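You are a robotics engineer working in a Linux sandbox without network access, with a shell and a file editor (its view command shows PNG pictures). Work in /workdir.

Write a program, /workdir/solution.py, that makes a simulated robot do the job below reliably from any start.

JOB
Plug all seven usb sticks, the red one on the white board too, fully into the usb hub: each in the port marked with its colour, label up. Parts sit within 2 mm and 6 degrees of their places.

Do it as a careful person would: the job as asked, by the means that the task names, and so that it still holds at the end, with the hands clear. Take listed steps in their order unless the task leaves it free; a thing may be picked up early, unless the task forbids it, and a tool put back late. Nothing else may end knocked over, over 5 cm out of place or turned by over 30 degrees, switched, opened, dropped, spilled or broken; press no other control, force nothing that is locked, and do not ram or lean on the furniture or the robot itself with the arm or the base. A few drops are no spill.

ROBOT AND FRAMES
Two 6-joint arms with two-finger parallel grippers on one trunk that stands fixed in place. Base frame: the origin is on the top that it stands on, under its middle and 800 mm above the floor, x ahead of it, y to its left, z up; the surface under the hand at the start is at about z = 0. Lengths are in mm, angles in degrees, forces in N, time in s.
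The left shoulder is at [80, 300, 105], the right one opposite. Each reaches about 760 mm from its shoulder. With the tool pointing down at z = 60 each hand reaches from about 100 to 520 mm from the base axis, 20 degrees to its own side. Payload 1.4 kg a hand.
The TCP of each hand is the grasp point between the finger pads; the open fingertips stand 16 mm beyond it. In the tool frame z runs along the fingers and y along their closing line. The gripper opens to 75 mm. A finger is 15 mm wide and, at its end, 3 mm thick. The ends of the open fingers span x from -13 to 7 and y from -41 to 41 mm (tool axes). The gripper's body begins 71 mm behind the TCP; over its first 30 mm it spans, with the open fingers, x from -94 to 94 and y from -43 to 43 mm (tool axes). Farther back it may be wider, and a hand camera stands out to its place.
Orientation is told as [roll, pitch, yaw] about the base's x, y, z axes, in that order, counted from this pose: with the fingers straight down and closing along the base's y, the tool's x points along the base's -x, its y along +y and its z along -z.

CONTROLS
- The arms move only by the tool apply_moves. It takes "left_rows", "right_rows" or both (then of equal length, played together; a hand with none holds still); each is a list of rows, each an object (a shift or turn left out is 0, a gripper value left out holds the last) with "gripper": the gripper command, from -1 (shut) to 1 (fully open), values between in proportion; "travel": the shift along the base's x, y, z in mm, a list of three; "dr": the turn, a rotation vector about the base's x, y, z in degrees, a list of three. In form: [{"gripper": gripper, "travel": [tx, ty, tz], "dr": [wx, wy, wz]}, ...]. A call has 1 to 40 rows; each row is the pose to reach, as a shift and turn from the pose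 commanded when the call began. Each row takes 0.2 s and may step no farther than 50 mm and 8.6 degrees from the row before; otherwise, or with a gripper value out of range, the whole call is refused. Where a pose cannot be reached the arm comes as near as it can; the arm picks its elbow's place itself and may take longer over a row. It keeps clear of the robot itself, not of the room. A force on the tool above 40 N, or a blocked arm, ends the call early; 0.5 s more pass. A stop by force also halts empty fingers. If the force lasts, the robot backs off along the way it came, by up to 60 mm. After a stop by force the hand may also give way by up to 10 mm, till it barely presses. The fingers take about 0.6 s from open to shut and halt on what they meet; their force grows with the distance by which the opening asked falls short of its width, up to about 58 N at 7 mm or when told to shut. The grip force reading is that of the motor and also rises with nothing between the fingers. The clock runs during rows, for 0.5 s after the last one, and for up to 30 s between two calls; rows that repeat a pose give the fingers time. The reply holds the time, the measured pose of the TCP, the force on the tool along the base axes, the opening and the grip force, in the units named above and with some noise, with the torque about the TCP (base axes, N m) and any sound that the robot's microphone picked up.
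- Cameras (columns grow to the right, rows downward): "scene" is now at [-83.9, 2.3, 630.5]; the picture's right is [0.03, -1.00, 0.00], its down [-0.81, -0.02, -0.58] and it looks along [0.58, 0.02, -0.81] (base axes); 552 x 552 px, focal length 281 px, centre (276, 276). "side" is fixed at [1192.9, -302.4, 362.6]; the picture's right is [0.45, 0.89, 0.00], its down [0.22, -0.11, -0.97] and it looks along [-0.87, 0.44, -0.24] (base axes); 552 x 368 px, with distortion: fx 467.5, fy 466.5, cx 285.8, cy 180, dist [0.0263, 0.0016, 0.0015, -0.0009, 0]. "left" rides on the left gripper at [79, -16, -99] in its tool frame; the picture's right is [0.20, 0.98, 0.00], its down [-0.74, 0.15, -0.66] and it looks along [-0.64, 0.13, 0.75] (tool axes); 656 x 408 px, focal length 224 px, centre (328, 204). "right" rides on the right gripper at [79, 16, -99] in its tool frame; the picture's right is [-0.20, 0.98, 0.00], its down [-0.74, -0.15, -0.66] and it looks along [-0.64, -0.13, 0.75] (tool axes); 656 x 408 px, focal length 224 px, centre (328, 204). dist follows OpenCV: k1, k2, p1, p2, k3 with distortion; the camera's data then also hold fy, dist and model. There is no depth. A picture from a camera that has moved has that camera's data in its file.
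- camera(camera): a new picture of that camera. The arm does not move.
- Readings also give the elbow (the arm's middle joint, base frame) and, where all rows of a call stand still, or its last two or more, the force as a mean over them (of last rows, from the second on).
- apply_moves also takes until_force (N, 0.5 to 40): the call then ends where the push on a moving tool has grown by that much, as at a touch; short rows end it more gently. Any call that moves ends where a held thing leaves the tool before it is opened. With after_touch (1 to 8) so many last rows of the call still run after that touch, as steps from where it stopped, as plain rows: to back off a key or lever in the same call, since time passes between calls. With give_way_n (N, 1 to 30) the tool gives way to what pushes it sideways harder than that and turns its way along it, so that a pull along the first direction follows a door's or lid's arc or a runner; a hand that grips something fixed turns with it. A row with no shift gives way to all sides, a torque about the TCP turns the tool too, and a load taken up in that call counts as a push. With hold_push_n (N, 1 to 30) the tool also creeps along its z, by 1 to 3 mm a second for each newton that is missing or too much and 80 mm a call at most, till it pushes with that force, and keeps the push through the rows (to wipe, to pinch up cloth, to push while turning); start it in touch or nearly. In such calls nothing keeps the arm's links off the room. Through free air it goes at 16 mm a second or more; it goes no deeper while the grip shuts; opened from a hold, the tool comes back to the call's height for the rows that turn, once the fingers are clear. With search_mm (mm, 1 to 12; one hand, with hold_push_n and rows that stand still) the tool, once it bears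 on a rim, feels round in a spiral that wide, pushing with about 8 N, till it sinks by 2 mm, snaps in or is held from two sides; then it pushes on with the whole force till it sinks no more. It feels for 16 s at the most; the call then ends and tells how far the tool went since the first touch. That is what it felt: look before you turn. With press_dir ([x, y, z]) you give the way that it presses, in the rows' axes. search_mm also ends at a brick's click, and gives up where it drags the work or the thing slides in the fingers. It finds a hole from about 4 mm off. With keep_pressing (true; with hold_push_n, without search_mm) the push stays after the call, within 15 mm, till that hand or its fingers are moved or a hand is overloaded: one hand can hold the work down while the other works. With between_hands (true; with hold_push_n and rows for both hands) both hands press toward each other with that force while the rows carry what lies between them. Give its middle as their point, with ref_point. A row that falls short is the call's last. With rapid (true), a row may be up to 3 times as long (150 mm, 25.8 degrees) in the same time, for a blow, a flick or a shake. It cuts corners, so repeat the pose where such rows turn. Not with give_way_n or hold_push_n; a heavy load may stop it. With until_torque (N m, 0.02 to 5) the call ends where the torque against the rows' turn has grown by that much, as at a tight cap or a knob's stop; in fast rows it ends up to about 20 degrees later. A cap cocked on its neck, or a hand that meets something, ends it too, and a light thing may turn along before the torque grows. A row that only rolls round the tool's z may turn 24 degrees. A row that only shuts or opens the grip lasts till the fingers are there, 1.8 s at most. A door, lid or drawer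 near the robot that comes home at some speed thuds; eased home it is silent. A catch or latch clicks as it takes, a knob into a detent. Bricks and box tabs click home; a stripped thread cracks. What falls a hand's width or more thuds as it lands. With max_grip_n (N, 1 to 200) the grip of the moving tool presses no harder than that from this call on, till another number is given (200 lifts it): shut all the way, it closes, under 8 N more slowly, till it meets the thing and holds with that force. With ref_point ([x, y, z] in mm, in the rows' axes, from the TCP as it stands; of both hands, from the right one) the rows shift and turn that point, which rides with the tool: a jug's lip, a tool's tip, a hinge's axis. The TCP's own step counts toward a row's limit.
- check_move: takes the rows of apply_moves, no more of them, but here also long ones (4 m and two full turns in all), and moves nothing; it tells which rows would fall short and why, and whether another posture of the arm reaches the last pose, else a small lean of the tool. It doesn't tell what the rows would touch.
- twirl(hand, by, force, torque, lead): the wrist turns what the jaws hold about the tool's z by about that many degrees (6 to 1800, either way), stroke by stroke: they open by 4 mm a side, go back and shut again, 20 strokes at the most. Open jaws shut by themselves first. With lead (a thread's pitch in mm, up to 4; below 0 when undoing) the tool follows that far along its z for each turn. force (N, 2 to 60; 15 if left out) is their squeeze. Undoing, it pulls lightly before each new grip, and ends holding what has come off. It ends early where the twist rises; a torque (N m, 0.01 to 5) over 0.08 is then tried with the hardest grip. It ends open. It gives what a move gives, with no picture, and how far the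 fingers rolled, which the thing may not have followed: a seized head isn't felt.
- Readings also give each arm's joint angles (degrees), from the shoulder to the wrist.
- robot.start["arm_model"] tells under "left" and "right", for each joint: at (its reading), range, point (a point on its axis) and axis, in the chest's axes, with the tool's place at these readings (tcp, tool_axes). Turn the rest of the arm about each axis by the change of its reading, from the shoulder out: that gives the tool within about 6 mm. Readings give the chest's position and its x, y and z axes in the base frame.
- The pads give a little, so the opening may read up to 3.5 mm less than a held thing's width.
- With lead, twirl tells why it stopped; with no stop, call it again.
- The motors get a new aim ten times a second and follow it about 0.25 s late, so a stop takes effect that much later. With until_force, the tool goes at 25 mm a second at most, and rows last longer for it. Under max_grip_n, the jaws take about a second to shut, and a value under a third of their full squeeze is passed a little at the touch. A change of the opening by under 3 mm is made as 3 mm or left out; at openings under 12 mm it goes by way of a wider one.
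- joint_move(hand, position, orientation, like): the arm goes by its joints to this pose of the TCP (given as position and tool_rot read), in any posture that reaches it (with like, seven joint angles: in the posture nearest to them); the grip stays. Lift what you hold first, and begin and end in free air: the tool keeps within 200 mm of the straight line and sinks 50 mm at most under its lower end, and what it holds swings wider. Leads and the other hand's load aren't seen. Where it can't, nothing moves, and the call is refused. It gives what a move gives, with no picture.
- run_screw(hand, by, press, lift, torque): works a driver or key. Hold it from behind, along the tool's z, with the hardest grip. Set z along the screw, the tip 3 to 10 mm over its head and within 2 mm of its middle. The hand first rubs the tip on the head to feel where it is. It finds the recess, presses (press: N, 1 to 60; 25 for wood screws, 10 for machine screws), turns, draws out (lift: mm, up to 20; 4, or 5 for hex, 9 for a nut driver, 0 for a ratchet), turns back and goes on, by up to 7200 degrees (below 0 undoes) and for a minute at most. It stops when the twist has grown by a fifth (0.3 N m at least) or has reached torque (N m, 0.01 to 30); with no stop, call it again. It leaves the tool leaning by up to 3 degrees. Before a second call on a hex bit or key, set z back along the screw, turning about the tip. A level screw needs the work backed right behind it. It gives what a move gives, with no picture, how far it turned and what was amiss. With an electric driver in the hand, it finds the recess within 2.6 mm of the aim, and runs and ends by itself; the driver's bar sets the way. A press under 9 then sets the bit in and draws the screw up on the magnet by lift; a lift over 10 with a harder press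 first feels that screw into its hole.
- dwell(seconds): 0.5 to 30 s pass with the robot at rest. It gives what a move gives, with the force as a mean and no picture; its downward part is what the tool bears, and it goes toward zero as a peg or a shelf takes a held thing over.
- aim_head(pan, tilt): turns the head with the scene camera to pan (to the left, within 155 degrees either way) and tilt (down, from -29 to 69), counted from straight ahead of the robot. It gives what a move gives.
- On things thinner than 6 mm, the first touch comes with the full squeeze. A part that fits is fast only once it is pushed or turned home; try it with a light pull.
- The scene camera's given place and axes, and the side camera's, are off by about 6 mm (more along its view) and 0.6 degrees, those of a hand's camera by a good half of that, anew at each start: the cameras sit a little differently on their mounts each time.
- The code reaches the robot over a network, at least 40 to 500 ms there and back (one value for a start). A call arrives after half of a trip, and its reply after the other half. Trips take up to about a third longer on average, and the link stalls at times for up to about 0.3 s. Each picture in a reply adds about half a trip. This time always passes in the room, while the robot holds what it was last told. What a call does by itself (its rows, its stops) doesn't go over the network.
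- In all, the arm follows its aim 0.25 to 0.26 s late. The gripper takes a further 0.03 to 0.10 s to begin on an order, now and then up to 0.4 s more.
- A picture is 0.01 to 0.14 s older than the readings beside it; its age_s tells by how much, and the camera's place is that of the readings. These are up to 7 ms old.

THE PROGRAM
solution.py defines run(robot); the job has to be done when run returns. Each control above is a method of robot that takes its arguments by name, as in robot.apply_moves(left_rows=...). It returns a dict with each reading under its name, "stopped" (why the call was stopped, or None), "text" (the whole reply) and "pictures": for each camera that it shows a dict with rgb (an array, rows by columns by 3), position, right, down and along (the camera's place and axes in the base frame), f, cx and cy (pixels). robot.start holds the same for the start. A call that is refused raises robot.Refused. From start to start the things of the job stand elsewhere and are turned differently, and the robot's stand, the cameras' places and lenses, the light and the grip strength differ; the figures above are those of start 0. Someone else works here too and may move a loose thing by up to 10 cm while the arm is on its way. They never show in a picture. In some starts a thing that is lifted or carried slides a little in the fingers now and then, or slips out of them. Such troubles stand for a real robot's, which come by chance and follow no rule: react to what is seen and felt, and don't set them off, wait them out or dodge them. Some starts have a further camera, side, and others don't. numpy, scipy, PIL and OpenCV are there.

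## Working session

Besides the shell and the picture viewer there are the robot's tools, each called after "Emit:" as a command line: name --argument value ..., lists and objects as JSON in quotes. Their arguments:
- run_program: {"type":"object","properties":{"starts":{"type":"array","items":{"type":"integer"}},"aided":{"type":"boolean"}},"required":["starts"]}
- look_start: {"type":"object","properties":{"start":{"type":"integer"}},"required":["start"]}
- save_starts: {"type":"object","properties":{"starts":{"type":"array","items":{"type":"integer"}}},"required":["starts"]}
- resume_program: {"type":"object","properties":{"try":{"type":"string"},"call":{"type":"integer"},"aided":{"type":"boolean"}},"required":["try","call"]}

Start 0 reads:
t: 0.0
left_position: [397.2, 296.5, 112.5]
left_tool_rot: [-0.4, 1.2, 0.1]
left_force: [0.1, -0.1, -0.7]
left_moment: [0.01, 0.03, -0.01]
left_grip_width: 74.9
left_grasp_force: 0.0
left_joint angles: [0.4, 25.6, 0.0, 76.3, 79.4, 89.6, 0.5]
left_elbow: [194.0, 298.9, 343.0]
right_position: [398.5, -296.5, 119.2]
right_tool_rot: [0.3, 1.6, -0.1]
right_force: [0.7, 0.6, 1.2]
right_moment: [0.04, 0.0, 0.01]
right_grip_width: 74.9
right_grasp_force: 0.1
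right_joint angles: [0.4, 26.5, 0.0, 73.4, 81.7, 89.7, 0.4]
right_elbow: [197.9, -299.0, 341.0]
chest position: [-0.1, -0.0, 104.9]
chest axes: [[1.0, 0.0, 0.0], [0.0, 1.0, 0.0], [0.0, 0.0, 1.0]]
head pan, tilt: [1.7, 54.4]
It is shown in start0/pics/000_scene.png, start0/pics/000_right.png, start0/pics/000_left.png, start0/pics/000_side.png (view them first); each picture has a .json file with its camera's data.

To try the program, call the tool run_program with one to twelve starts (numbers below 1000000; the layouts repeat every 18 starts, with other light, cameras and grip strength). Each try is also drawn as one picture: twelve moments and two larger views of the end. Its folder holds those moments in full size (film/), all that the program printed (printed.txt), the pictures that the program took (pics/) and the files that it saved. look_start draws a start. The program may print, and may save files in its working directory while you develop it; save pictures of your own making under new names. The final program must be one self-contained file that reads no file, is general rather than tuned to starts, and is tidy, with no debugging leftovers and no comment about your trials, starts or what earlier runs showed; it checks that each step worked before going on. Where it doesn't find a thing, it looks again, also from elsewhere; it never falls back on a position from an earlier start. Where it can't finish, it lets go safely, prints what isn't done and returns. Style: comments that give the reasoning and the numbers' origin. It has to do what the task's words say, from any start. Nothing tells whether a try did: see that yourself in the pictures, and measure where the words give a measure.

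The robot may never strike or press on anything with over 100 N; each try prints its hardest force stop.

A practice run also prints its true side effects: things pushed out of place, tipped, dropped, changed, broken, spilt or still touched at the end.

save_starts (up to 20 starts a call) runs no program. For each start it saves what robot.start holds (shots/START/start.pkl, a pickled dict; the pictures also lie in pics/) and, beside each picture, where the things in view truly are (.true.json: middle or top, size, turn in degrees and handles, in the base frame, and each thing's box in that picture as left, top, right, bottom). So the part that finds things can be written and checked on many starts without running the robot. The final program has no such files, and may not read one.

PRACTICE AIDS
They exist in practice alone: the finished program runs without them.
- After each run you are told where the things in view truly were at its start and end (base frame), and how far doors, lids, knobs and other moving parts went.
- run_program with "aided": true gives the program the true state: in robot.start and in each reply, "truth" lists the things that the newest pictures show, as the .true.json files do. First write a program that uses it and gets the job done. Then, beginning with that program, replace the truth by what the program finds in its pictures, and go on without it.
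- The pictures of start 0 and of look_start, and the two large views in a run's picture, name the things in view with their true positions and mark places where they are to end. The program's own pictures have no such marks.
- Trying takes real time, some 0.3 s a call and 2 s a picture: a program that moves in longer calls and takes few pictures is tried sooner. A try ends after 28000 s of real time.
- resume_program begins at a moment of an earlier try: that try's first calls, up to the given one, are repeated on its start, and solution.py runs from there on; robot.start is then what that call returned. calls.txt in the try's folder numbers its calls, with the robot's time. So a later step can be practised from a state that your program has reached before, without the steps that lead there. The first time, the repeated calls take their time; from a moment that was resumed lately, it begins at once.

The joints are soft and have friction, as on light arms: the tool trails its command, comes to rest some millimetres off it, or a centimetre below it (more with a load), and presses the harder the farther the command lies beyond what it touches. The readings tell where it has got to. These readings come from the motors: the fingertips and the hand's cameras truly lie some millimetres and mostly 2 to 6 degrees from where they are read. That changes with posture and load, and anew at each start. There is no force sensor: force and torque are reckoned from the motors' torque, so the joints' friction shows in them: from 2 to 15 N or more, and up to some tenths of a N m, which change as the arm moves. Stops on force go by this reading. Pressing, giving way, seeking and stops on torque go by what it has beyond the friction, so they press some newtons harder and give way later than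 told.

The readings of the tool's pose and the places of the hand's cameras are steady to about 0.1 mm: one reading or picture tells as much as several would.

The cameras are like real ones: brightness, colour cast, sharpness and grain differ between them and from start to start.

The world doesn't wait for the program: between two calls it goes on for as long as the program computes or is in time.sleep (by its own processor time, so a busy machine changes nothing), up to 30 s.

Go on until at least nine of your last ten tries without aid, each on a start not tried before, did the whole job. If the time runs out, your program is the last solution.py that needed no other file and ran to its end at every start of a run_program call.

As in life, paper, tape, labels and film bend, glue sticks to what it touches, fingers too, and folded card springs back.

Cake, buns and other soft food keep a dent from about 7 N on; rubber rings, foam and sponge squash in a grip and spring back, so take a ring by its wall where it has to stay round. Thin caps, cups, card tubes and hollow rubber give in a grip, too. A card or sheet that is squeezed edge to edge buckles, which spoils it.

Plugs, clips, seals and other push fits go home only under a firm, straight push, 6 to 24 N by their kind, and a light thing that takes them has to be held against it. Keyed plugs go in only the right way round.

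```bash
cd /workdir; ls -laR . | head -60; cat start0/pics/*.json; nproc; free -g; python3 -c "import cv2, scipy, numpy; print(cv2.__version__, scipy.__version__, numpy.__version__)"
```

```text
.:
total 16
drwxr-xr-x  4 agent agent 4096 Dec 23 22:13 .
drwxr-xr-x 22 root  root  4096 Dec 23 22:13 ..
drwxr-xr-x  2 agent agent 4096 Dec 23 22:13 pics
drwxr-xr-x  3 agent agent 4096 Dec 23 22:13 start0

./pics:
total 8
drwxr-xr-x 2 agent agent 4096 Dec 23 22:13 .
drwxr-xr-x 4 agent agent 4096 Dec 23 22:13 ..

./start0:
total 12
drwxr-xr-x 3 agent agent 4096 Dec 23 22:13 .
drwxr-xr-x 4 agent agent 4096 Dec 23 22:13 ..
drwxr-xr-x 2 agent agent 4096 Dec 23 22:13 pics

./start0/pics:
total 1376
drwxr-xr-x 2 agent agent   4096 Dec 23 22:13 .
drwxr-xr-x 3 agent agent   4096 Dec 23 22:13 ..
-rw-r--r-- 1 agent agent    196 Jan  1  1970 000_left.json
-rw-r--r-- 1 agent agent 352351 Jan  1  1970 000_left.png
-rw-r--r-- 1 agent agent    196 Jan  1  1970 000_right.json
-rw-r--r-- 1 agent agent 298070 Jan  1  1970 000_right.png
-rw-r--r-- 1 agent agent    193 Jan  1  1970 000_scene.json
-rw-r--r-- 1 agent agent 406938 Jan  1  1970 000_scene.png
-rw-r--r-- 1 agent agent    273 Jan  1  1970 000_side.json
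-rw-r--r-- 1 agent agent 318402 Jan  1  1970 000_side.png
{"position": [320.4, 279.4, 214.9], "right": [-0.2069, 0.9784, -0.0024], "down": [0.7514, 0.1605, 0.6401], "along": [0.6266, 0.1306, -0.7682], "f": 224.2, "cx": 328.0, "cy": 204.0, "age_s": 0.103}{"position": [321.3, -280.9, 221.1], "right": [0.2016, 0.9795, -0.0015], "down": [0.7574, -0.1549, 0.6343], "along": [0.621, -0.129, -0.7731], "f": 224.2, "cx": 328.0, "cy": 204.0, "age_s": 0.111}{"position": [-83.9, 2.3, 630.5], "right": [0.0294, -0.9996, 0.0], "down": [-0.8131, -0.0239, -0.5816], "along": [0.5813, 0.0171, -0.8135], "f": 280.7, "cx": 276.0, "cy": 276.0, "age_s": 0.113}{"position": [1192.9, -302.4, 362.6], "right": [0.4525, 0.8918, 0.0], "down": [0.2156, -0.1094, -0.9703], "along": [-0.8653, 0.439, -0.2418], "f": 467.5, "cx": 285.8, "cy": 180.0, "fy": 466.5, "dist": [0.0263, 0.0016, 0.0015, -0.0009, 0], "model": "radial", "age_s": 0.104}2
               total        used        free      shared  buff/cache   available
Mem:               3           0           3           0           0           3
Swap:              0           0           0
4.12.0 1.16.1 2.3.5
```

View /workdir/start0/pics/000_scene.png

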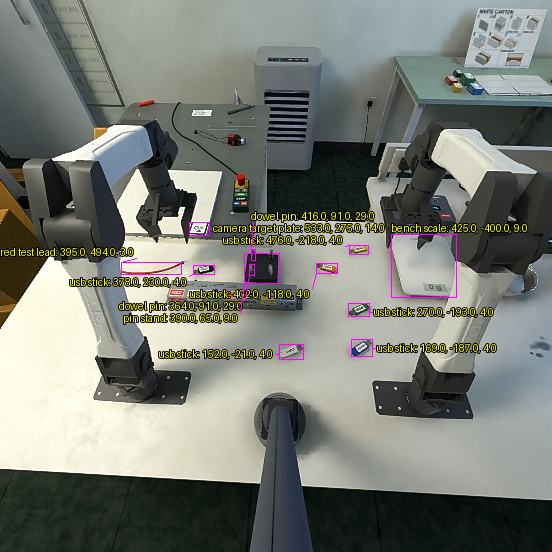

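View /workdir/start0/pics/000_right.png

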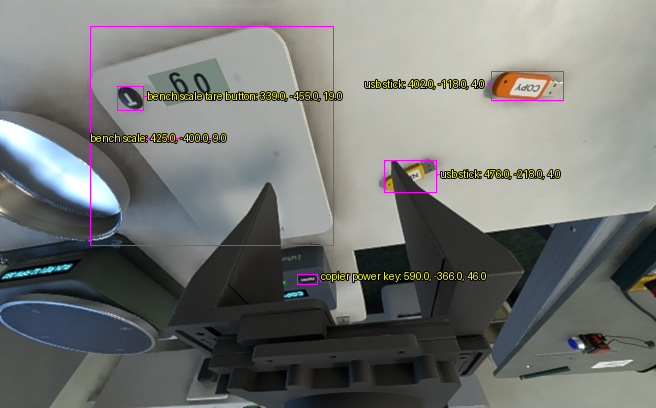

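View /workdir/start0/pics/000_left.png

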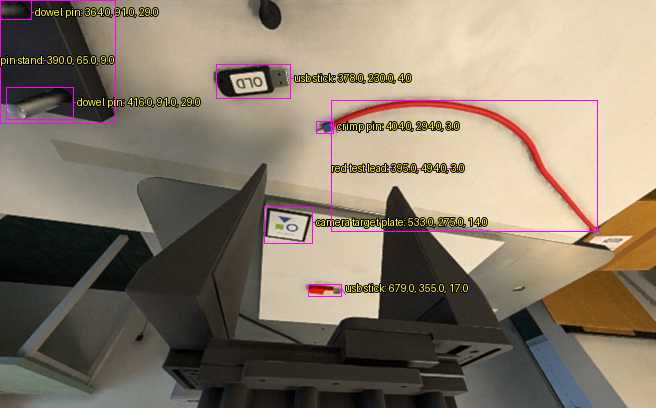

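View /workdir/start0/pics/000_side.png

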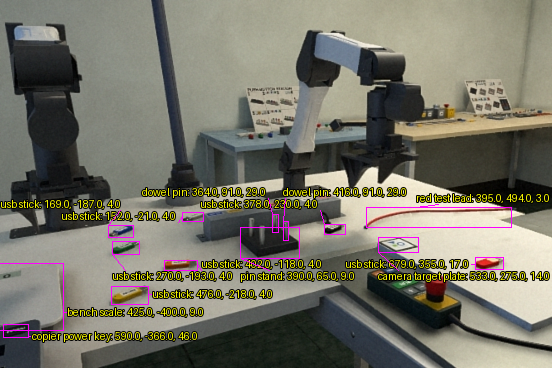

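Emit:
save_starts --starts '[0,1,2,3,4,5,6,7,8,9,10,11,12,13,14,15,16,17]'

```text
shots/0: start.pkl, pics/000_scene.true.json, pics/000_right.true.json, pics/000_left.true.json, pics/000_side.true.json
shots/1: start.pkl, pics/000_scene.true.json, pics/000_right.true.json, pics/000_left.true.json, pics/000_side.true.json
shots/2: start.pkl, pics/000_scene.true.json, pics/000_right.true.json, pics/000_left.true.json, pics/000_side.true.json
shots/3: start.pkl, pics/000_scene.true.json, pics/000_right.true.json, pics/000_left.true.json, pics/000_side.true.json
shots/4: start.pkl, pics/000_scene.true.json, pics/000_right.true.json, pics/000_left.true.json, pics/000_side.true.json
shots/5: start.pkl, pics/000_scene.true.json, pics/000_right.true.json, pics/000_left.true.json, pics/000_side.true.json
shots/6: start.pkl, pics/000_scene.true.json, pics/000_right.true.json, pics/000_left.true.json, pics/000_side.true.json
shots/7: start.pkl, pics/000_scene.true.json, pics/000_right.true.json, pics/000_left.true.json, pics/000_side.true.json
shots/8: start.pkl, pics/000_scene.true.json, pics/000_right.true.json, pics/000_left.true.json, pics/000_side.true.json
shots/9: start.pkl, pics/000_scene.true.json, pics/000_right.true.json, pics/000_left.true.json, pics/000_side.true.json
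shots/10: start.pkl, pics/000_scene.true.json, pics/000_right.true.json, pics/000_left.true.json, pics/000_side.true.json
shots/11: start.pkl, pics/000_scene.true.json, pics/000_right.true.json, pics/000_left.true.json, pics/000_side.true.json
shots/12: start.pkl, pics/000_scene.true.json, pics/000_right.true.json, pics/000_left.true.json, pics/000_side.true.json
shots/13: start.pkl, pics/000_scene.true.json, pics/000_right.true.json, pics/000_left.true.json, pics/000_side.true.json
shots/14: start.pkl, pics/000_scene.true.json, pics/000_right.true.json, pics/000_left.true.json, pics/000_side.true.json
shots/15: start.pkl, pics/000_scene.true.json, pics/000_right.true.json, pics/000_left.true.json, pics/000_side.true.json
shots/16: start.pkl, pics/000_scene.true.json, pics/000_right.true.json, pics/000_left.true.json, pics/000_side.true.json
shots/17: start.pkl, pics/000_scene.true.json, pics/000_right.true.json, pics/000_left.true.json, pics/000_side.true.json
```

```bash
cd /workdir; ls -R shots/0; cat shots/0/pics/000_scene.true.json; echo; python3 -c "
import pickle
d=pickle.load(open('shots/0/start.pkl','rb'))
for k,v in d.items():
    if k=='pictures':
        for c,p in v.items(): print(c,{a:(b if a!='rgb' else b.shape) for a,b in p.items()})
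    else: print(k,':',v)
"
```

```text
shots/0:
pics
start.pkl

shots/0/pics:
000_left.json
000_left.png
000_left.true.json
000_right.json
000_right.png
000_right.true.json
000_scene.json
000_scene.png
000_scene.true.json
000_side.json
000_side.png
000_side.true.json
{"time_s": 0.0, "things": [{"name": "usb stick", "centre": [679.0, 355.0, 17.0], "size": [57.0, 20.0, 9.0], "yaw": -89.0, "tilt": 0, "foot_top_z": [13.0, 21.0]}, {"name": "usb stick", "centre": [152.0, -21.0, 4.0], "size": [57.0, 20.0, 9.0], "yaw": 114.0, "tilt": 0, "foot_top_z": [0.0, 9.0], "box": [279, 344, 303, 359]}, {"name": "usb stick", "centre": [270.0, -193.0, 4.0], "size": [57.0, 20.0, 9.0], "yaw": -62.0, "tilt": 0, "foot_top_z": [0.0, 9.0], "box": [348, 303, 369, 316]}, {"name": "usb stick", "centre": [402.0, -118.0, 4.0], "size": [57.0, 20.0, 9.0], "yaw": -106.0, "tilt": 0, "foot_top_z": [0.0, 9.0], "box": [316, 263, 337, 273]}, {"name": "usb stick", "centre": [378.0, 230.0, 4.0], "size": [57.0, 20.0, 9.0], "yaw": -72.0, "tilt": 0, "foot_top_z": [0.0, 9.0], "box": [193, 265, 214, 274]}, {"name": "usb stick", "centre": [476.0, -218.0, 4.0], "size": [57.0, 20.0, 9.0], "yaw": -71.0, "tilt": 0, "foot_top_z": [0.0, 9.0], "box": [349, 245, 368, 254]}, {"name": "usb stick", "centre": [169.0, -187.0, 4.0], "size": [57.0, 20.0, 9.0], "yaw": 125.0, "tilt": 0, "foot_top_z": [0.0, 9.0], "box": [351, 339, 372, 356]}, {"name": "crimp pin", "centre": [404.0, 294.0, 3.0], "size": [16.0, 8.0, 6.0], "yaw": -59.0, "tilt": 0, "foot_top_z": [0.0, 6.0]}, {"name": "bench scale", "centre": [425.0, -400.0, 9.0], "size": [170.0, 220.0, 18.0], "yaw": -90.0, "tilt": 0, "foot_top_z": [0.0, 18.0], "box": [391, 234, 456, 297]}, {"name": "camera target plate", "centre": [533.0, 275.0, 14.0], "size": [54.0, 54.0, 2.0], "yaw": -91.0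, "tilt": 0, "foot_top_z": [13.0, 14.0], "box": [189, 222, 209, 235]}, {"name": "bench scale tare button", "centre": [339.0, -455.0, 19.0], "handles": [[339.0, -455.0, 21.0]], "moves": "slides", "axis": [0.0, 0.0, -1.0], "now": -0.0, "shut_open": [0.0, 2.0]}, {"name": "copier power key", "centre": [590.0, -366.0, 46.0], "handles": [[590.0, -366.0, 48.0]], "moves": "slides", "axis": [0.0, 0.0, -1.0], "now": -0.0, "shut_open": [0.0, 2.0]}, {"name": "dowel pin", "centre": [416.0, 91.0, 29.0], "size": [10.0, 10.0, 50.0], "yaw": -90.0, "tilt": 0, "foot_top_z": [4.0, 54.0], "box": [251, 249, 255, 260]}, {"name": "dowel pin", "centre": [364.0, 91.0, 29.0], "size": [10.0, 10.0, 50.0], "yaw": -90.0, "tilt": 0, "foot_top_z": [4.0, 54.0], "box": [249, 264, 254, 275]}, {"name": "red test lead", "centre": [395.0, 494.0, 3.0], "corners": [[463.0, 689.0, 3.0], [463.0, 689.0, 3.0], [391.0, 311.0, 3.0], [400.0, 300.0, 3.0]], "top_z": 3.0, "box": [121, 262, 181, 274]}, {"name": "pin stand", "centre": [390.0, 65.0, 9.0], "size": [90.0, 90.0, 18.0], "yaw": -90.0, "tilt": 0, "foot_top_z": [0.0, 18.0], "box": [244, 253, 279, 283]}]}
stopped : None
text : t: 0.0
left_position: [397.2, 296.5, 112.5]
left_tool_rot: [-0.4, 1.2, 0.1]
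left_force: [0.1, -0.1, -0.7]
left_moment: [0.01, 0.03, -0.01]
left_grip_width: 74.9
left_grasp_force: 0.0
left_joint angles: [0.4, 25.6, 0.0, 76.3, 79.4, 89.6, 0.5]
left_elbow: [194.0, 298.9, 343.0]
right_position: [398.5, -296.5, 119.2]
right_tool_rot: [0.3, 1.6, -0.1]
right_force: [0.7, 0.6, 1.2]
right_moment: [0.04, 0.0, 0.01]
right_grip_width: 74.9
right_grasp_force: 0.1
right_joint angles: [0.4, 26.5, 0.0, 73.4, 81.7, 89.7, 0.4]
right_elbow: [197.9, -299.0, 341.0]
chest position: [-0.1, -0.0, 104.9]
chest axes: [[1.0, 0.0, 0.0], [0.0, 1.0, 0.0], [0.0, 0.0, 1.0]]
head pan, tilt: [1.7, 54.4]
t : 0.0
left_position : [397.2, 296.5, 112.5]
left_tool_rot : [-0.4, 1.2, 0.1]
left_force : [0.1, -0.1, -0.7]
left_moment : [0.01, 0.03, -0.01]
left_grip_width : 74.9
left_grasp_force : 0.0
left_joint angles : [0.4, 25.6, 0.0, 76.3, 79.4, 89.6, 0.5]
left_elbow : [194.0, 298.9, 343.0]
right_position : [398.5, -296.5, 119.2]
right_tool_rot : [0.3, 1.6, -0.1]
right_force : [0.7, 0.6, 1.2]
right_moment : [0.04, 0.0, 0.01]
right_grip_width : 74.9
right_grasp_force : 0.1
right_joint angles : [0.4, 26.5, 0.0, 73.4, 81.7, 89.7, 0.4]
right_elbow : [197.9, -299.0, 341.0]
chest position : [-0.1, -0.0, 104.9]
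chest axes : [[1.0, 0.0, 0.0], [0.0, 1.0, 0.0], [0.0, 0.0, 1.0]]
head pan, tilt : [1.7, 54.4]
scene {'position': array([-83.9,   2.3, 630.5]), 'right': array([ 0.0294, -0.9996,  0.    ]), 'down': array([-0.8131, -0.0239, -0.5816]), 'along': array([ 0.5813,  0.0171, -0.8135]), 'f': 280.7, 'cx': 276.0, 'cy': 276.0, 'age_s': 0.113, 'rgb': (552, 552, 3)}
right {'position': array([ 321.3, -280.9,  221.1]), 'right': array([ 0.2016,  0.9795, -0.0015]), 'down': array([ 0.7574, -0.1549,  0.6343]), 'along': array([ 0.621 , -0.129 , -0.7731]), 'f': 224.2, 'cx': 328.0, 'cy': 204.0, 'age_s': 0.111, 'rgb': (408, 656, 3)}
left {'position': array([320.4, 279.4, 214.9]), 'right': array([-0.2069,  0.9784, -0.0024]), 'down': array([0.7514, 0.1605, 0.6401]), 'along': array([ 0.6266,  0.1306, -0.7682]), 'f': 224.2, 'cx': 328.0, 'cy': 204.0, 'age_s': 0.103, 'rgb': (408, 656, 3)}
side {'position': array([1192.9, -302.4,  362.6]), 'right': array([0.4525, 0.8918, 0.    ]), 'down': array([ 0.2156, -0.1094, -0.9703]), 'along': array([-0.8653,  0.439 , -0.2418]), 'f': 467.5, 'cx': 285.8, 'cy': 180.0, 'fy': 466.5, 'dist': array([ 0.0263,  0.0016,  0.0015, -0.0009,  0.    ]), 'model': 'radial', 'age_s': 0.104, 'rgb': (368, 552, 3)}
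arm_model : {'left': {'at': [0.37, 25.57, 0.0, 76.25, 79.35, 89.61, 0.46], 'range': [[-148.0, 173.0], [-88.0, 118.0], [0.0, 0.0], [2.0, 175.0], [-88.0, 88.0], [2.0, 178.0], [-118.0, 118.0]], 'point': [[60.0, 300.0, -40.9], [80.0, 299.8, 0.0], [80.0, 299.8, 0.0], [193.9, 299.1, 238.2], [446.0, 297.5, 246.7], [484.0, 297.3, 171.9], [443.8, 297.3, 137.5]], 'axis': [[0.0, 0.0, -1.0], [0.0064, 1.0, 0.0], [0.0, 0.0, 0.0], [0.0064, 1.0, 0.0], [0.0064, 1.0, 0.0], [0.9998, -0.0064, -0.0205], [0.0205, 0.0067, 0.9998]], 'slides': [False, False, False, False, False, False, False], 'tcp': [397.1, 296.4, 7.4], 'tool_axes': [[-0.9998, -0.0016, 0.0205], [-0.0017, 1.0, -0.0066], [-0.0205, -0.0067, -0.9998]]}, 'right': {'at': [0.38, 26.52, 0.0, 73.41, 81.71, 89.72, 0.43], 'range': [[-148.0, 173.0], [-88.0, 118.0], [0.0, 0.0], [2.0, 175.0], [-88.0, 88.0], [2.0, 178.0], [-118.0, 118.0]], 'point': [[60.0, -300.0, -40.9], [80.0, -299.8, 0.0], [80.0, -299.8, 0.0], [197.9, -299.1, 236.3], [449.5, -297.4, 253.1], [486.9, -297.2, 178.0], [446.4, -297.3, 143.9]], 'axis': [[0.0, 0.0, 1.0], [-0.0066, 1.0, 0.0], [0.0, 0.0, 0.0], [-0.0066, 1.0, 0.0], [-0.0066, 1.0, 0.0], [-0.9996, -0.0066, 0.0286], [-0.0286, 0.0046, -0.9996]], 'slides': [False, False, False, False, False, False, False], 'tcp': [398.7, -296.6, 14.2], 'tool_axes': [[-0.9996, 0.0009, 0.0286], [0.0011, 1.0, 0.0046], [-0.0286, 0.0046, -0.9996]]}}
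```

```bash
cd /workdir; cat > montage.py <<'E'
import pickle, sys, numpy as np, cv2
from PIL import Image
ims=[]
for s in range(18):
    d=pickle.load(open(f'shots/{s}/start.pkl','rb'))
    print(s, [k for k in d if isinstance(d[k],dict) and 'rgb' in d[k]], list(d.get('pictures',{}).keys()), d['left_position'], d['right_position'], d['head pan, tilt'], d['scene']['position'], d['scene']['f'], d['left']['f'], d['chest position'])
    ims.append(d['scene']['rgb'])
for k in range(3):
    sub=ims[k*6:k*6+6]
    M=np.vstack([np.hstack([cv2.resize(i[100:440,20:532],None,fx=1.3,fy=1.3,interpolation=cv2.INTER_CUBIC) for i in sub[r*3:r*3+3]]) for r in range(2)])
    Image.fromarray(M).save(f'/tmp/m{k}.png')
E
python3 montage.py
```

```text
Traceback (most recent call last):
  File "/workdir/montage.py", line 6, in <module>
    print(s, [k for k in d if isinstance(d[k],dict) and 'rgb' in d[k]], list(d.get('pictures',{}).keys()), d['left_position'], d['right_position'], d['head pan, tilt'], d['scene']['position'], d['scene']['f'], d['left']['f'], d['chest position'])
                                                                                                                                                                         ~^^^^^^^^^
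KeyError: 'scene'
```

```bash
cd /workdir; cat > montage.py <<'E'
import pickle, sys, numpy as np, cv2
from PIL import Image
ims=[]
for s in range(18):
    d=pickle.load(open(f'shots/{s}/start.pkl','rb'))
    P=d['pictures']
    print(s, list(P.keys()), d['left_position'], d['right_position'], d['head pan, tilt'], P['scene']['position'], P['scene']['f'], P['left']['f'],P['right']['f'], d['chest position'])
    ims.append(P['scene']['rgb'])
for k in range(3):
    sub=ims[k*6:k*6+6]
    M=np.vstack([np.hstack([cv2.resize(i[100:440,20:532],None,fx=1.3,fy=1.3,interpolation=cv2.INTER_CUBIC) for i in sub[r*3:r*3+3]]) for r in range(2)])
    Image.fromarray(M).save(f'/tmp/m{k}.png')
E
python3 montage.py
```

```text
0 ['scene', 'right', 'left', 'side'] [397.2, 296.5, 112.5] [398.5, -296.5, 119.2] [1.7, 54.4] [-83.9   2.3 630.5] 280.7 224.2 224.2 [-0.1, -0.0, 104.9]
1 ['scene', 'right', 'left', 'side'] [397.9, 296.2, 111.5] [398.9, -296.1, 118.1] [3.1, 58.1] [-88.1   3.9 625.9] 225.5 224.2 224.2 [-0.0, -0.1, 104.9]
2 ['scene', 'right', 'left', 'side'] [396.6, 296.7, 110.6] [398.6, -296.9, 117.3] [7.0, 55.5] [-85.6   9.2 629.2] 238.7 224.2 224.2 [0.0, -0.1, 105.0]
3 ['scene', 'right', 'left', 'side'] [395.6, 296.4, 117.2] [398.2, -296.5, 118.7] [3.5, 51.2] [-80.6   4.9 635. ] 277.9 224.2 224.2 [-0.1, 0.3, 104.8]
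4 ['scene', 'right', 'left', 'side'] [397.3, 296.3, 112.1] [398.1, -296.3, 118.9] [-2.5, 52.5] [-81.9  -3.4 633.2] 212.6 224.2 224.2 [0.1, 0.1, 104.9]
5 ['scene', 'right', 'left', 'side'] [399.3, 296.4, 125.7] [398.1, -297.2, 127.0] [5.0, 55.6] [-85.5   6.5 629. ] 238.4 224.2 224.2 [0.1, 0.1, 104.9]
6 ['scene', 'right', 'left', 'side'] [398.6, 295.9, 107.3] [399.9, -296.2, 116.6] [3.2, 55.1] [-84.8   4.2 629.6] 282.8 224.2 224.2 [0.2, 0.1, 104.8]
7 ['scene', 'right', 'left', 'side'] [397.4, 296.4, 112.2] [398.2, -296.1, 119.3] [-3.1, 54.1] [-83.7  -4.1 631.1] 254.5 224.2 224.2 [0.0, -0.1, 105.0]
8 ['scene', 'right', 'left', 'side'] [398.5, 296.2, 113.1] [398.4, -296.9, 120.3] [-0.4, 55.1] [-8.460e+01 -5.000e-01  6.297e+02] 283.5 224.2 224.2 [-0.1, -0.1, 105.0]
9 ['scene', 'right', 'left', 'side'] [397.8, 296.2, 112.1] [398.5, -296.5, 119.2] [2.2, 46.3] [-75.7   3.3 642.1] 207.4 224.2 224.2 [0.0, -0.0, 105.1]
10 ['scene', 'right', 'left', 'side'] [398.1, 296.3, 113.4] [397.7, -296.7, 120.3] [-3.1, 46.9] [-76.3  -4.6 641.1] 270.4 224.2 224.2 [0.0, -0.1, 105.0]
11 ['scene', 'right', 'left', 'side'] [397.4, 296.4, 111.8] [398.1, -296.6, 118.8] [-3.6, 62.4] [-93.5  -4.1 620.6] 280.8 224.2 224.2 [-0.1, 0.0, 104.9]
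12 ['scene', 'right', 'left', 'side'] [398.0, 296.5, 112.3] [398.4, -296.1, 119.1] [-1.6, 58.5] [-88.6  -1.9 625.3] 270.9 224.2 224.2 [-0.0, 0.1, 104.9]
13 ['scene', 'right', 'left', 'side'] [397.4, 296.4, 112.6] [398.7, -296.5, 118.7] [-0.2, 63.4] [-9.480e+01 -2.000e-01  6.195e+02] 214.4 224.2 224.2 [0.1, 0.1, 105.1]
14 ['scene', 'right', 'left', 'side'] [397.7, 295.8, 110.6] [398.4, -296.2, 117.3] [9.7, 49.1] [-79.5  13.8 637.9] 260.9 224.2 224.2 [0.0, -0.0, 105.1]
15 ['scene', 'right', 'left', 'side'] [398.9, 295.9, 114.7] [396.8, -296.7, 125.4] [7.0, 56.3] [-85.9   9.1 627. ] 218.9 224.2 224.2 [0.0, 0.2, 105.1]
16 ['scene', 'right', 'left', 'side'] [398.9, 296.1, 112.2] [398.8, -296.0, 118.4] [-2.7, 49.8] [-79.1  -3.9 636.9] 244.4 224.2 224.2 [0.0, 0.1, 105.1]
17 ['scene', 'right', 'left', 'side'] [398.8, 296.1, 124.0] [397.2, -297.3, 126.2] [-9.1, 57.2] [-88.  -11.5 627. ] 248.8 224.2 224.2 [-0.1, -0.1, 105.1]
```

View /tmp/m0.png

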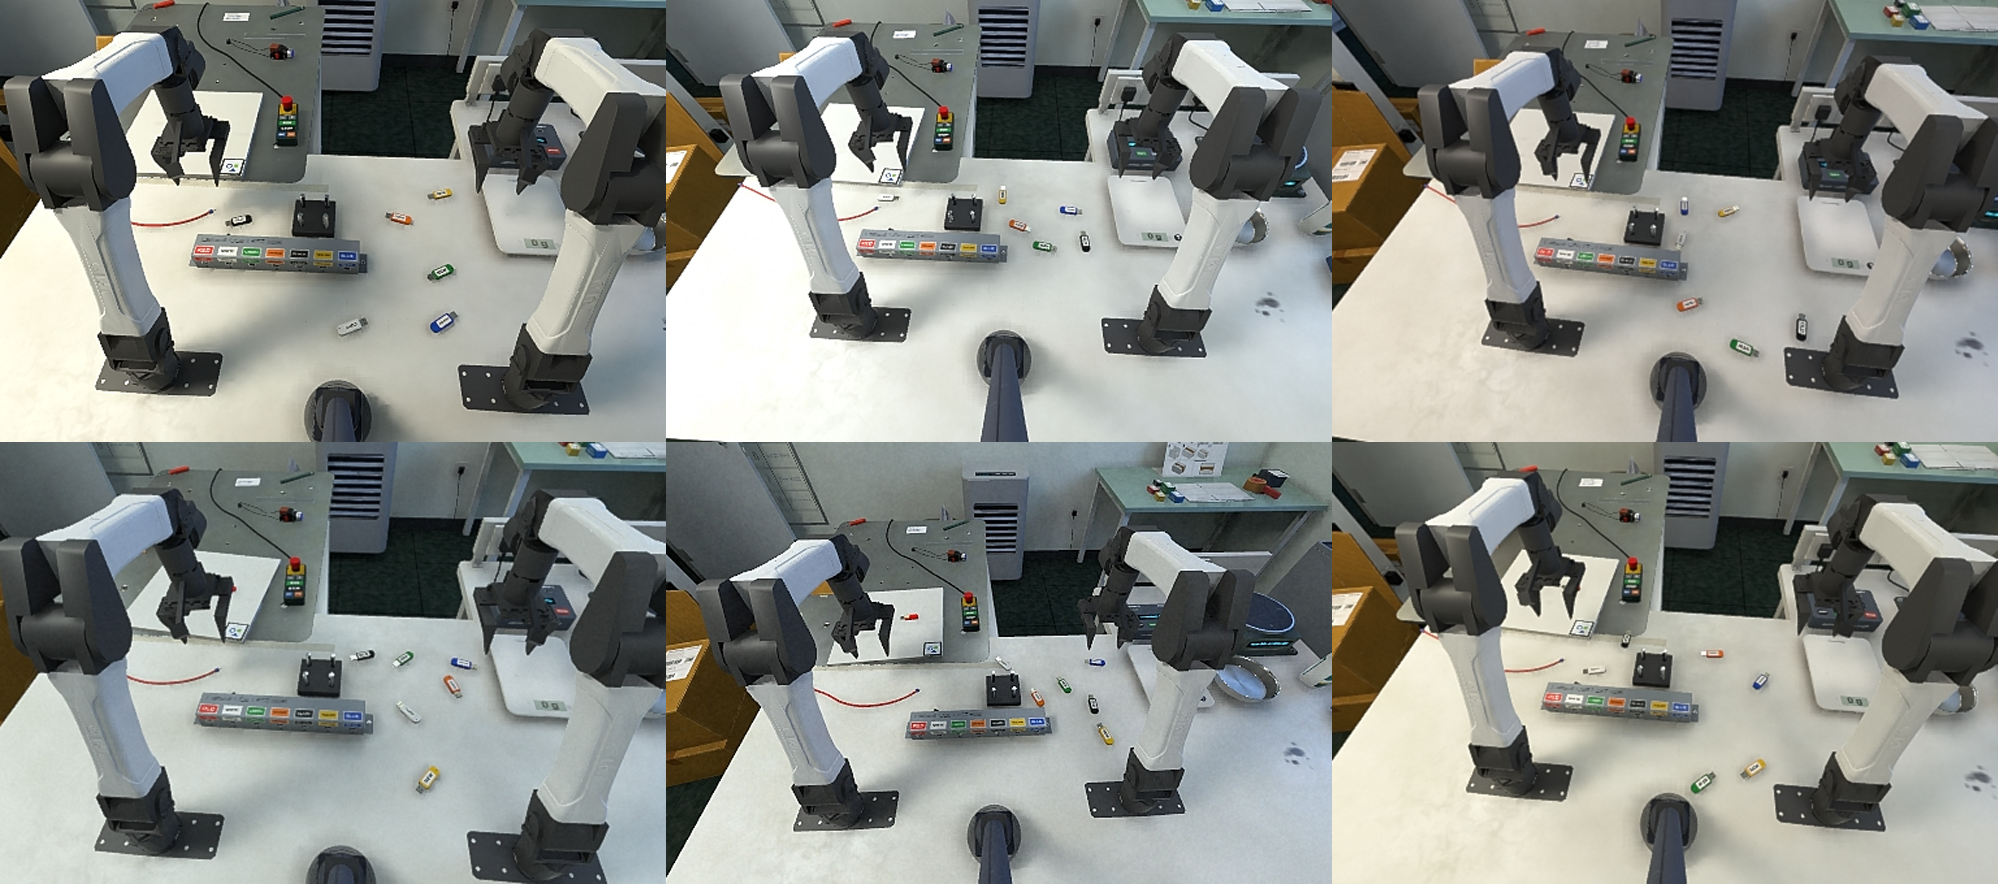

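View /tmp/m1.png

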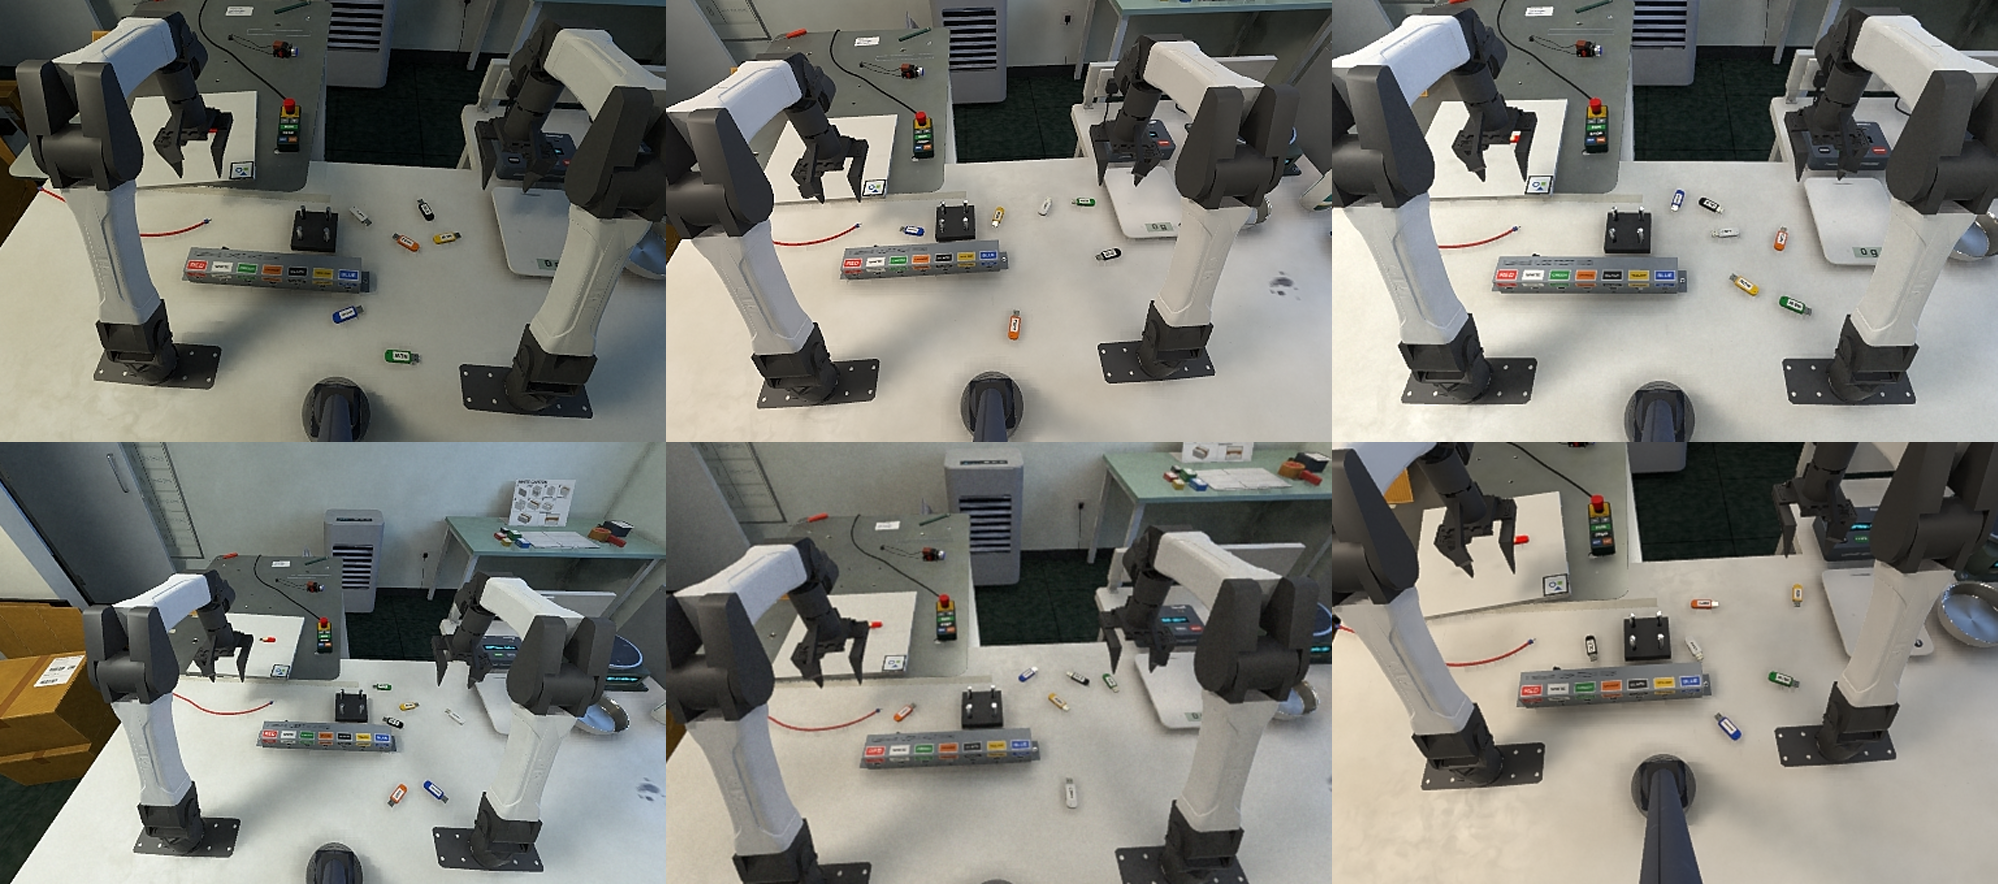

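View /tmp/m2.png

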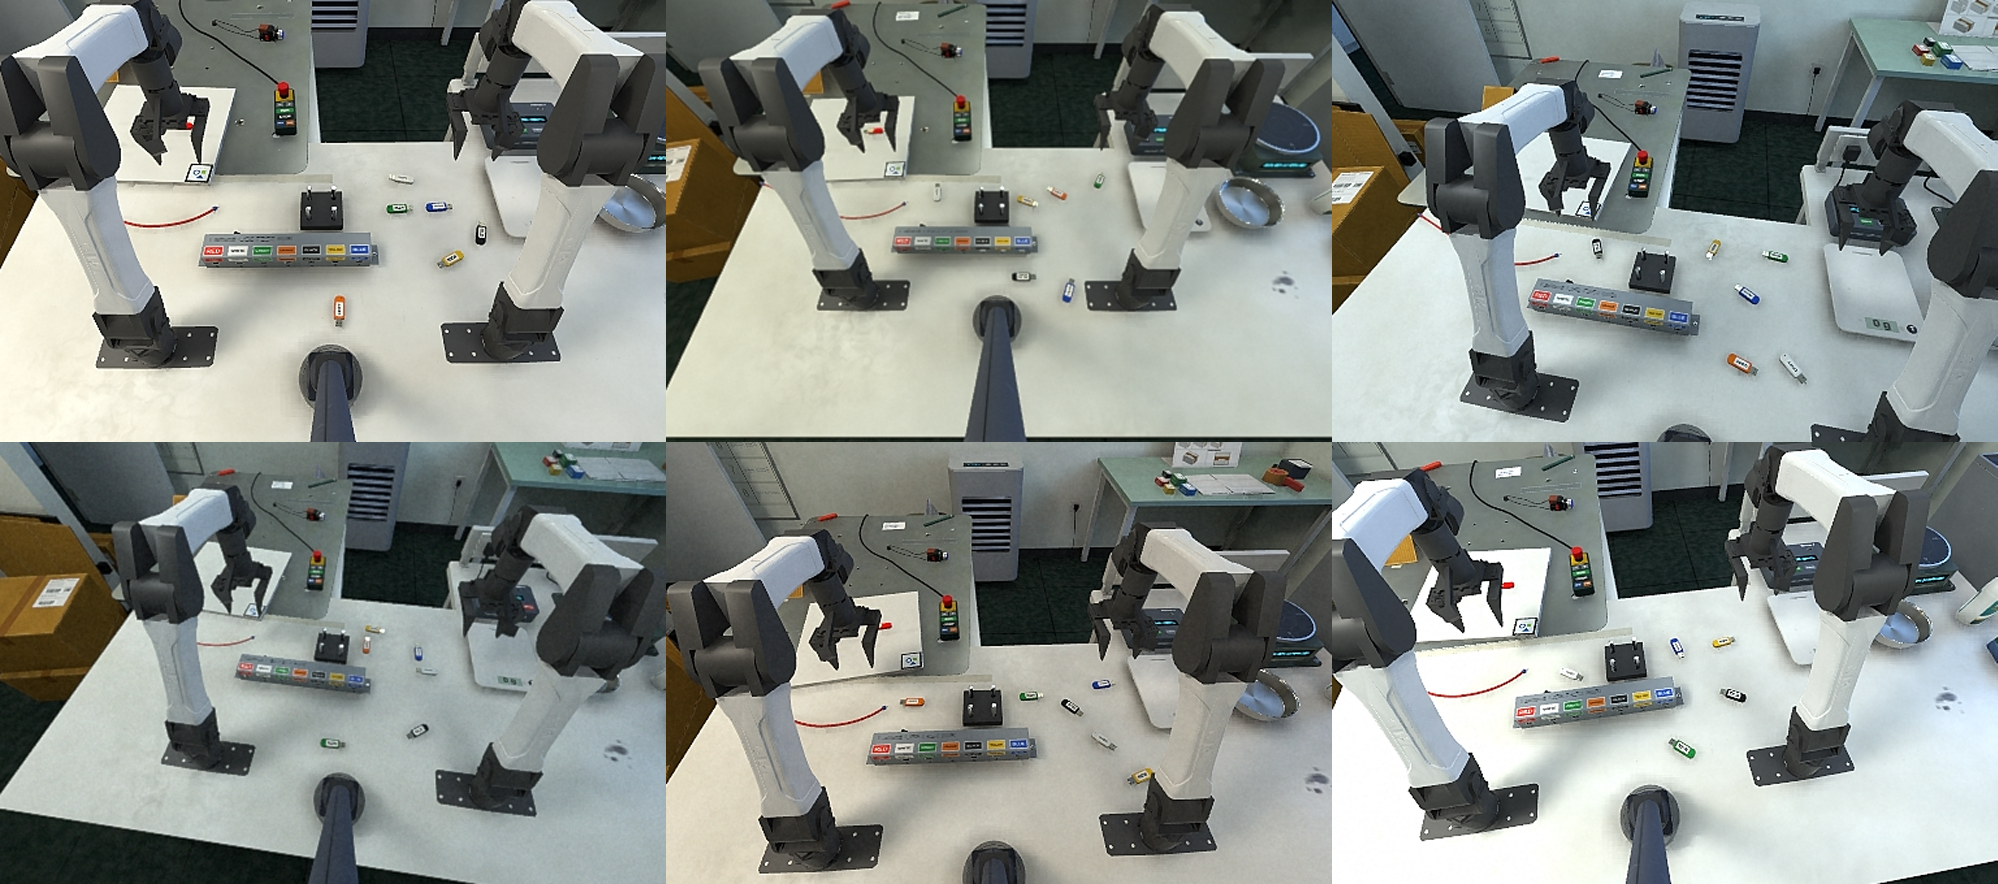

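```bash
cd /workdir; python3 - <<'E'
import json,glob
for s in range(18):
    seen={}
    for f in glob.glob(f'shots/{s}/pics/*.true.json'):
        for t in json.load(open(f))['things']:
            seen[(t['name'],tuple(t['centre']))]=t
    print(s,' '.join(f"({t['centre'][0]:.0f},{t['centre'][1]:.0f},{t['centre'][2]:.0f},y{t['yaw']:.0f})" for k,t in seen.items() if k[0]=='usb stick'))
    print('    ',[ (k[0],[int(x) for x in k[1]],t.get('yaw')) for k,t in seen.items() if k[0] in('pin stand','bench scale','camera target plate','crimp pin') or 'hub' in k[0]], set(k[0] for k in seen)-{'usb stick','pin stand','bench scale','camera target plate','crimp pin','dowel pin','red test lead','bench scale tare button','copier power key'})
E
```

```text
0 (679,355,17,y-89) (152,-21,4,y114) (270,-193,4,y-62) (402,-118,4,y-106) (378,230,4,y-72) (476,-218,4,y-71) (169,-187,4,y125)
     [('crimp pin', [404, 294, 3], -59.0), ('bench scale', [425, -400, 9], -90.0), ('camera target plate', [533, 275, 14], -91.0), ('pin stand', [390, 65, 9], -90.0)] set()
1 (605,405,17,y-91) (387,324,4,y91) (257,-89,4,y80) (313,-28,4,y69) (277,-186,4,y-177) (411,19,4,y-180) (367,-160,4,y84)
     [('camera target plate', [456, 332, 14], -93.0), ('bench scale', [375, -350, 9], -90.0), ('crimp pin', [354, 344, 3], -59.0), ('pin stand', [340, 115, 9], -90.0)] {'copier copy key'}
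2 (621,393,17,y-89) (317,23,4,y-10) (81,-123,4,y73) (159,-11,4,y115) (137,-240,4,y170) (420,-91,4,y120) (424,24,4,y-175)
     [('bench scale', [375, -350, 9], -90.0), ('camera target plate', [474, 314, 14], -91.0), ('crimp pin', [354, 344, 3], -59.0), ('pin stand', [340, 115, 9], -90.0)] {'copier copy key'}
3 (668,342,17,y-96) (316,-120,4,y-136) (455,-117,4,y-48) (386,-219,4,y21) (461,-26,4,y-71) (176,-145,4,y-39) (449,-251,4,y74)
     [('crimp pin', [404, 294, 3], -59.0), ('bench scale', [425, -400, 9], -90.0), ('camera target plate', [514, 281, 14], -98.0), ('pin stand', [390, 65, 9], -90.0)] set()
4 (635,259,17,y-85) (436,-41,4,y-140) (356,-204,4,y-158) (318,-125,4,y-158) (291,-269,4,y178) (206,-278,4,y-165) (432,-312,4,y-100)
     [('crimp pin', [354, 194, 3], -59.0), ('camera target plate', [495, 169, 14], -87.0), ('bench scale', [375, -500, 9], -90.0), ('pin stand', [340, -35, 9], -90.0)] {'white plastic board', 'copier copy key'}
5 (605,336,17,y-93) (329,208,4,y-76) (84,-63,4,y130) (406,-80,4,y-85) (435,145,4,y175) (119,-163,4,y-54) (336,-198,4,y142)
     [('camera target plate', [453, 268, 14], -95.0), ('crimp pin', [354, 294, 3], -59.0), ('bench scale', [375, -400, 9], -90.0)] {'copier check key', 'copier copy key'}
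6 (625,352,17,y-79) (390,-28,4,y44) (98,-105,4,y90) (330,-122,4,y-122) (417,-168,4,y-158) (347,-207,4,y107) (168,-11,4,y115)
     [('crimp pin', [354, 294, 3], -59.0), ('camera target plate', [494, 250, 14], -81.0), ('bench scale', [375, -400, 9], -90.0)] {'stick copier'}
7 (657,352,17,y-88) (429,-154,4,y151) (436,-249,4,y-97) (140,-51,4,y167) (282,-271,4,y-78) (404,-35,4,y-20) (378,167,4,y-105)
     [('crimp pin', [404, 294, 3], -59.0), ('bench scale', [425, -400, 9], -90.0), ('camera target plate', [512, 271, 14], -90.0)] {'copier copy key'}
8 (605,352,17,y-87) (343,-131,4,y-83) (185,-241,4,y65) (330,-242,4,y158) (413,-107,4,y57) (228,-154,4,y-128) (427,-36,4,y-17)
     [('crimp pin', [354, 294, 3], -59.0), ('camera target plate', [462, 267, 14], -89.0), ('bench scale', [375, -400, 9], -90.0)] {'stick copier'}
9 (671,261,17,y-92) (374,-325,4,y-139) (475,-131,4,y-93) (154,-137,4,y-42) (347,-150,4,y-113) (405,-203,4,y105) (166,-224,4,y47)
     [('crimp pin', [404, 194, 3], -59.0), ('camera target plate', [522, 190, 14], -94.0), ('bench scale', [425, -500, 9], -90.0), ('pin stand', [390, -35, 9], -90.0)] {'white plastic board'}
10 (684,312,17,y-88) (192,-146,4,y175) (454,-291,4,y15) (394,185,4,y138) (473,-217,4,y-130) (403,-159,4,y38) (492,-99,4,y130)
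     [('crimp pin', [404, 244, 3], -59.0), ('camera target plate', [539, 230, 14], -90.0), ('bench scale', [425, -450, 9], -90.0)] {'copier copy key'}
11 (569,303,17,y-81) (265,-77,4,y22) (185,-237,4,y66) (370,-109,4,y85) (278,125,4,y9) (380,-308,4,y-14) (102,-119,4,y-144)
     [('camera target plate', [436, 204, 14], -83.0), ('crimp pin', [304, 244, 3], -59.0), ('bench scale', [325, -450, 9], -90.0)] {'copier check key', 'pendant reverse key', 'white plastic board', 'stick copier', 'copier copy key'}
12 (594,366,17,y-92) (429,-169,4,y-102) (346,-155,4,y94) (119,-18,4,y-3) (283,-319,4,y163) (221,-242,4,y-63) (349,-242,4,y93)
     [('camera target plate', [444, 294, 14], -94.0), ('crimp pin', [354, 244, 3], -59.0), ('bench scale', [375, -450, 9], -90.0)] {'copier check key', 'white plastic board', 'copier copy key'}
13 (550,373,17,y-86) (338,163,4,y-177) (380,-285,4,y152) (336,-161,4,y-124) (102,-62,4,y90) (309,-80,4,y68) (71,-163,4,y158)
     [('camera target plate', [408, 287, 14], -88.0), ('crimp pin', [304, 244, 3], -59.0), ('bench scale', [325, -450, 9], -90.0)] {'copier check key', 'pendant reverse key', 'white plastic board', 'stick copier', 'copier copy key'}
14 (647,389,17,y-91) (181,-177,4,y43) (433,-155,4,y-98) (171,-86,4,y70) (386,258,4,y25) (430,-12,4,y-19) (322,-92,4,y-123)
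     [('bench scale', [375, -350, 9], -90.0), ('crimp pin', [354, 344, 3], -59.0), ('camera target plate', [498, 316, 14], -93.0)] {'copier erase key', 'copier copy key'}
15 (649,385,17,y-93) (351,-196,4,y-89) (120,28,4,y91) (417,-30,4,y178) (176,-165,4,y-55) (478,-50,4,y82) (412,-174,4,y-177)
     [('crimp pin', [404, 294, 3], -59.0), ('camera target plate', [497, 318, 14], -95.0), ('bench scale', [425, -400, 9], -90.0), ('pin stand', [390, 65, 9], -90.0)] set()
16 (623,301,17,y-80) (246,-249,4,y45) (371,-104,4,y92) (364,183,4,y-92) (334,-197,4,y44) (162,-304,4,y-71) (400,-290,4,y97)
     [('crimp pin', [354, 244, 3], -59.0), ('camera target plate', [491, 200, 14], -82.0), ('bench scale', [375, -450, 9], -90.0)] {'copier check key', 'white plastic board', 'stick copier'}
17 (630,318,17,y-93) (327,139,4,y57) (119,-78,4,y-132) (146,-344,4,y-64) (219,-209,4,y-120) (364,-225,4,y99) (362,-111,4,y12)
     [('crimp pin', [354, 244, 3], -59.0), ('camera target plate', [479, 250, 14], -95.0), ('bench scale', [375, -450, 9], -90.0)] {'copier check key', 'white plastic board', 'copier copy key'}
```

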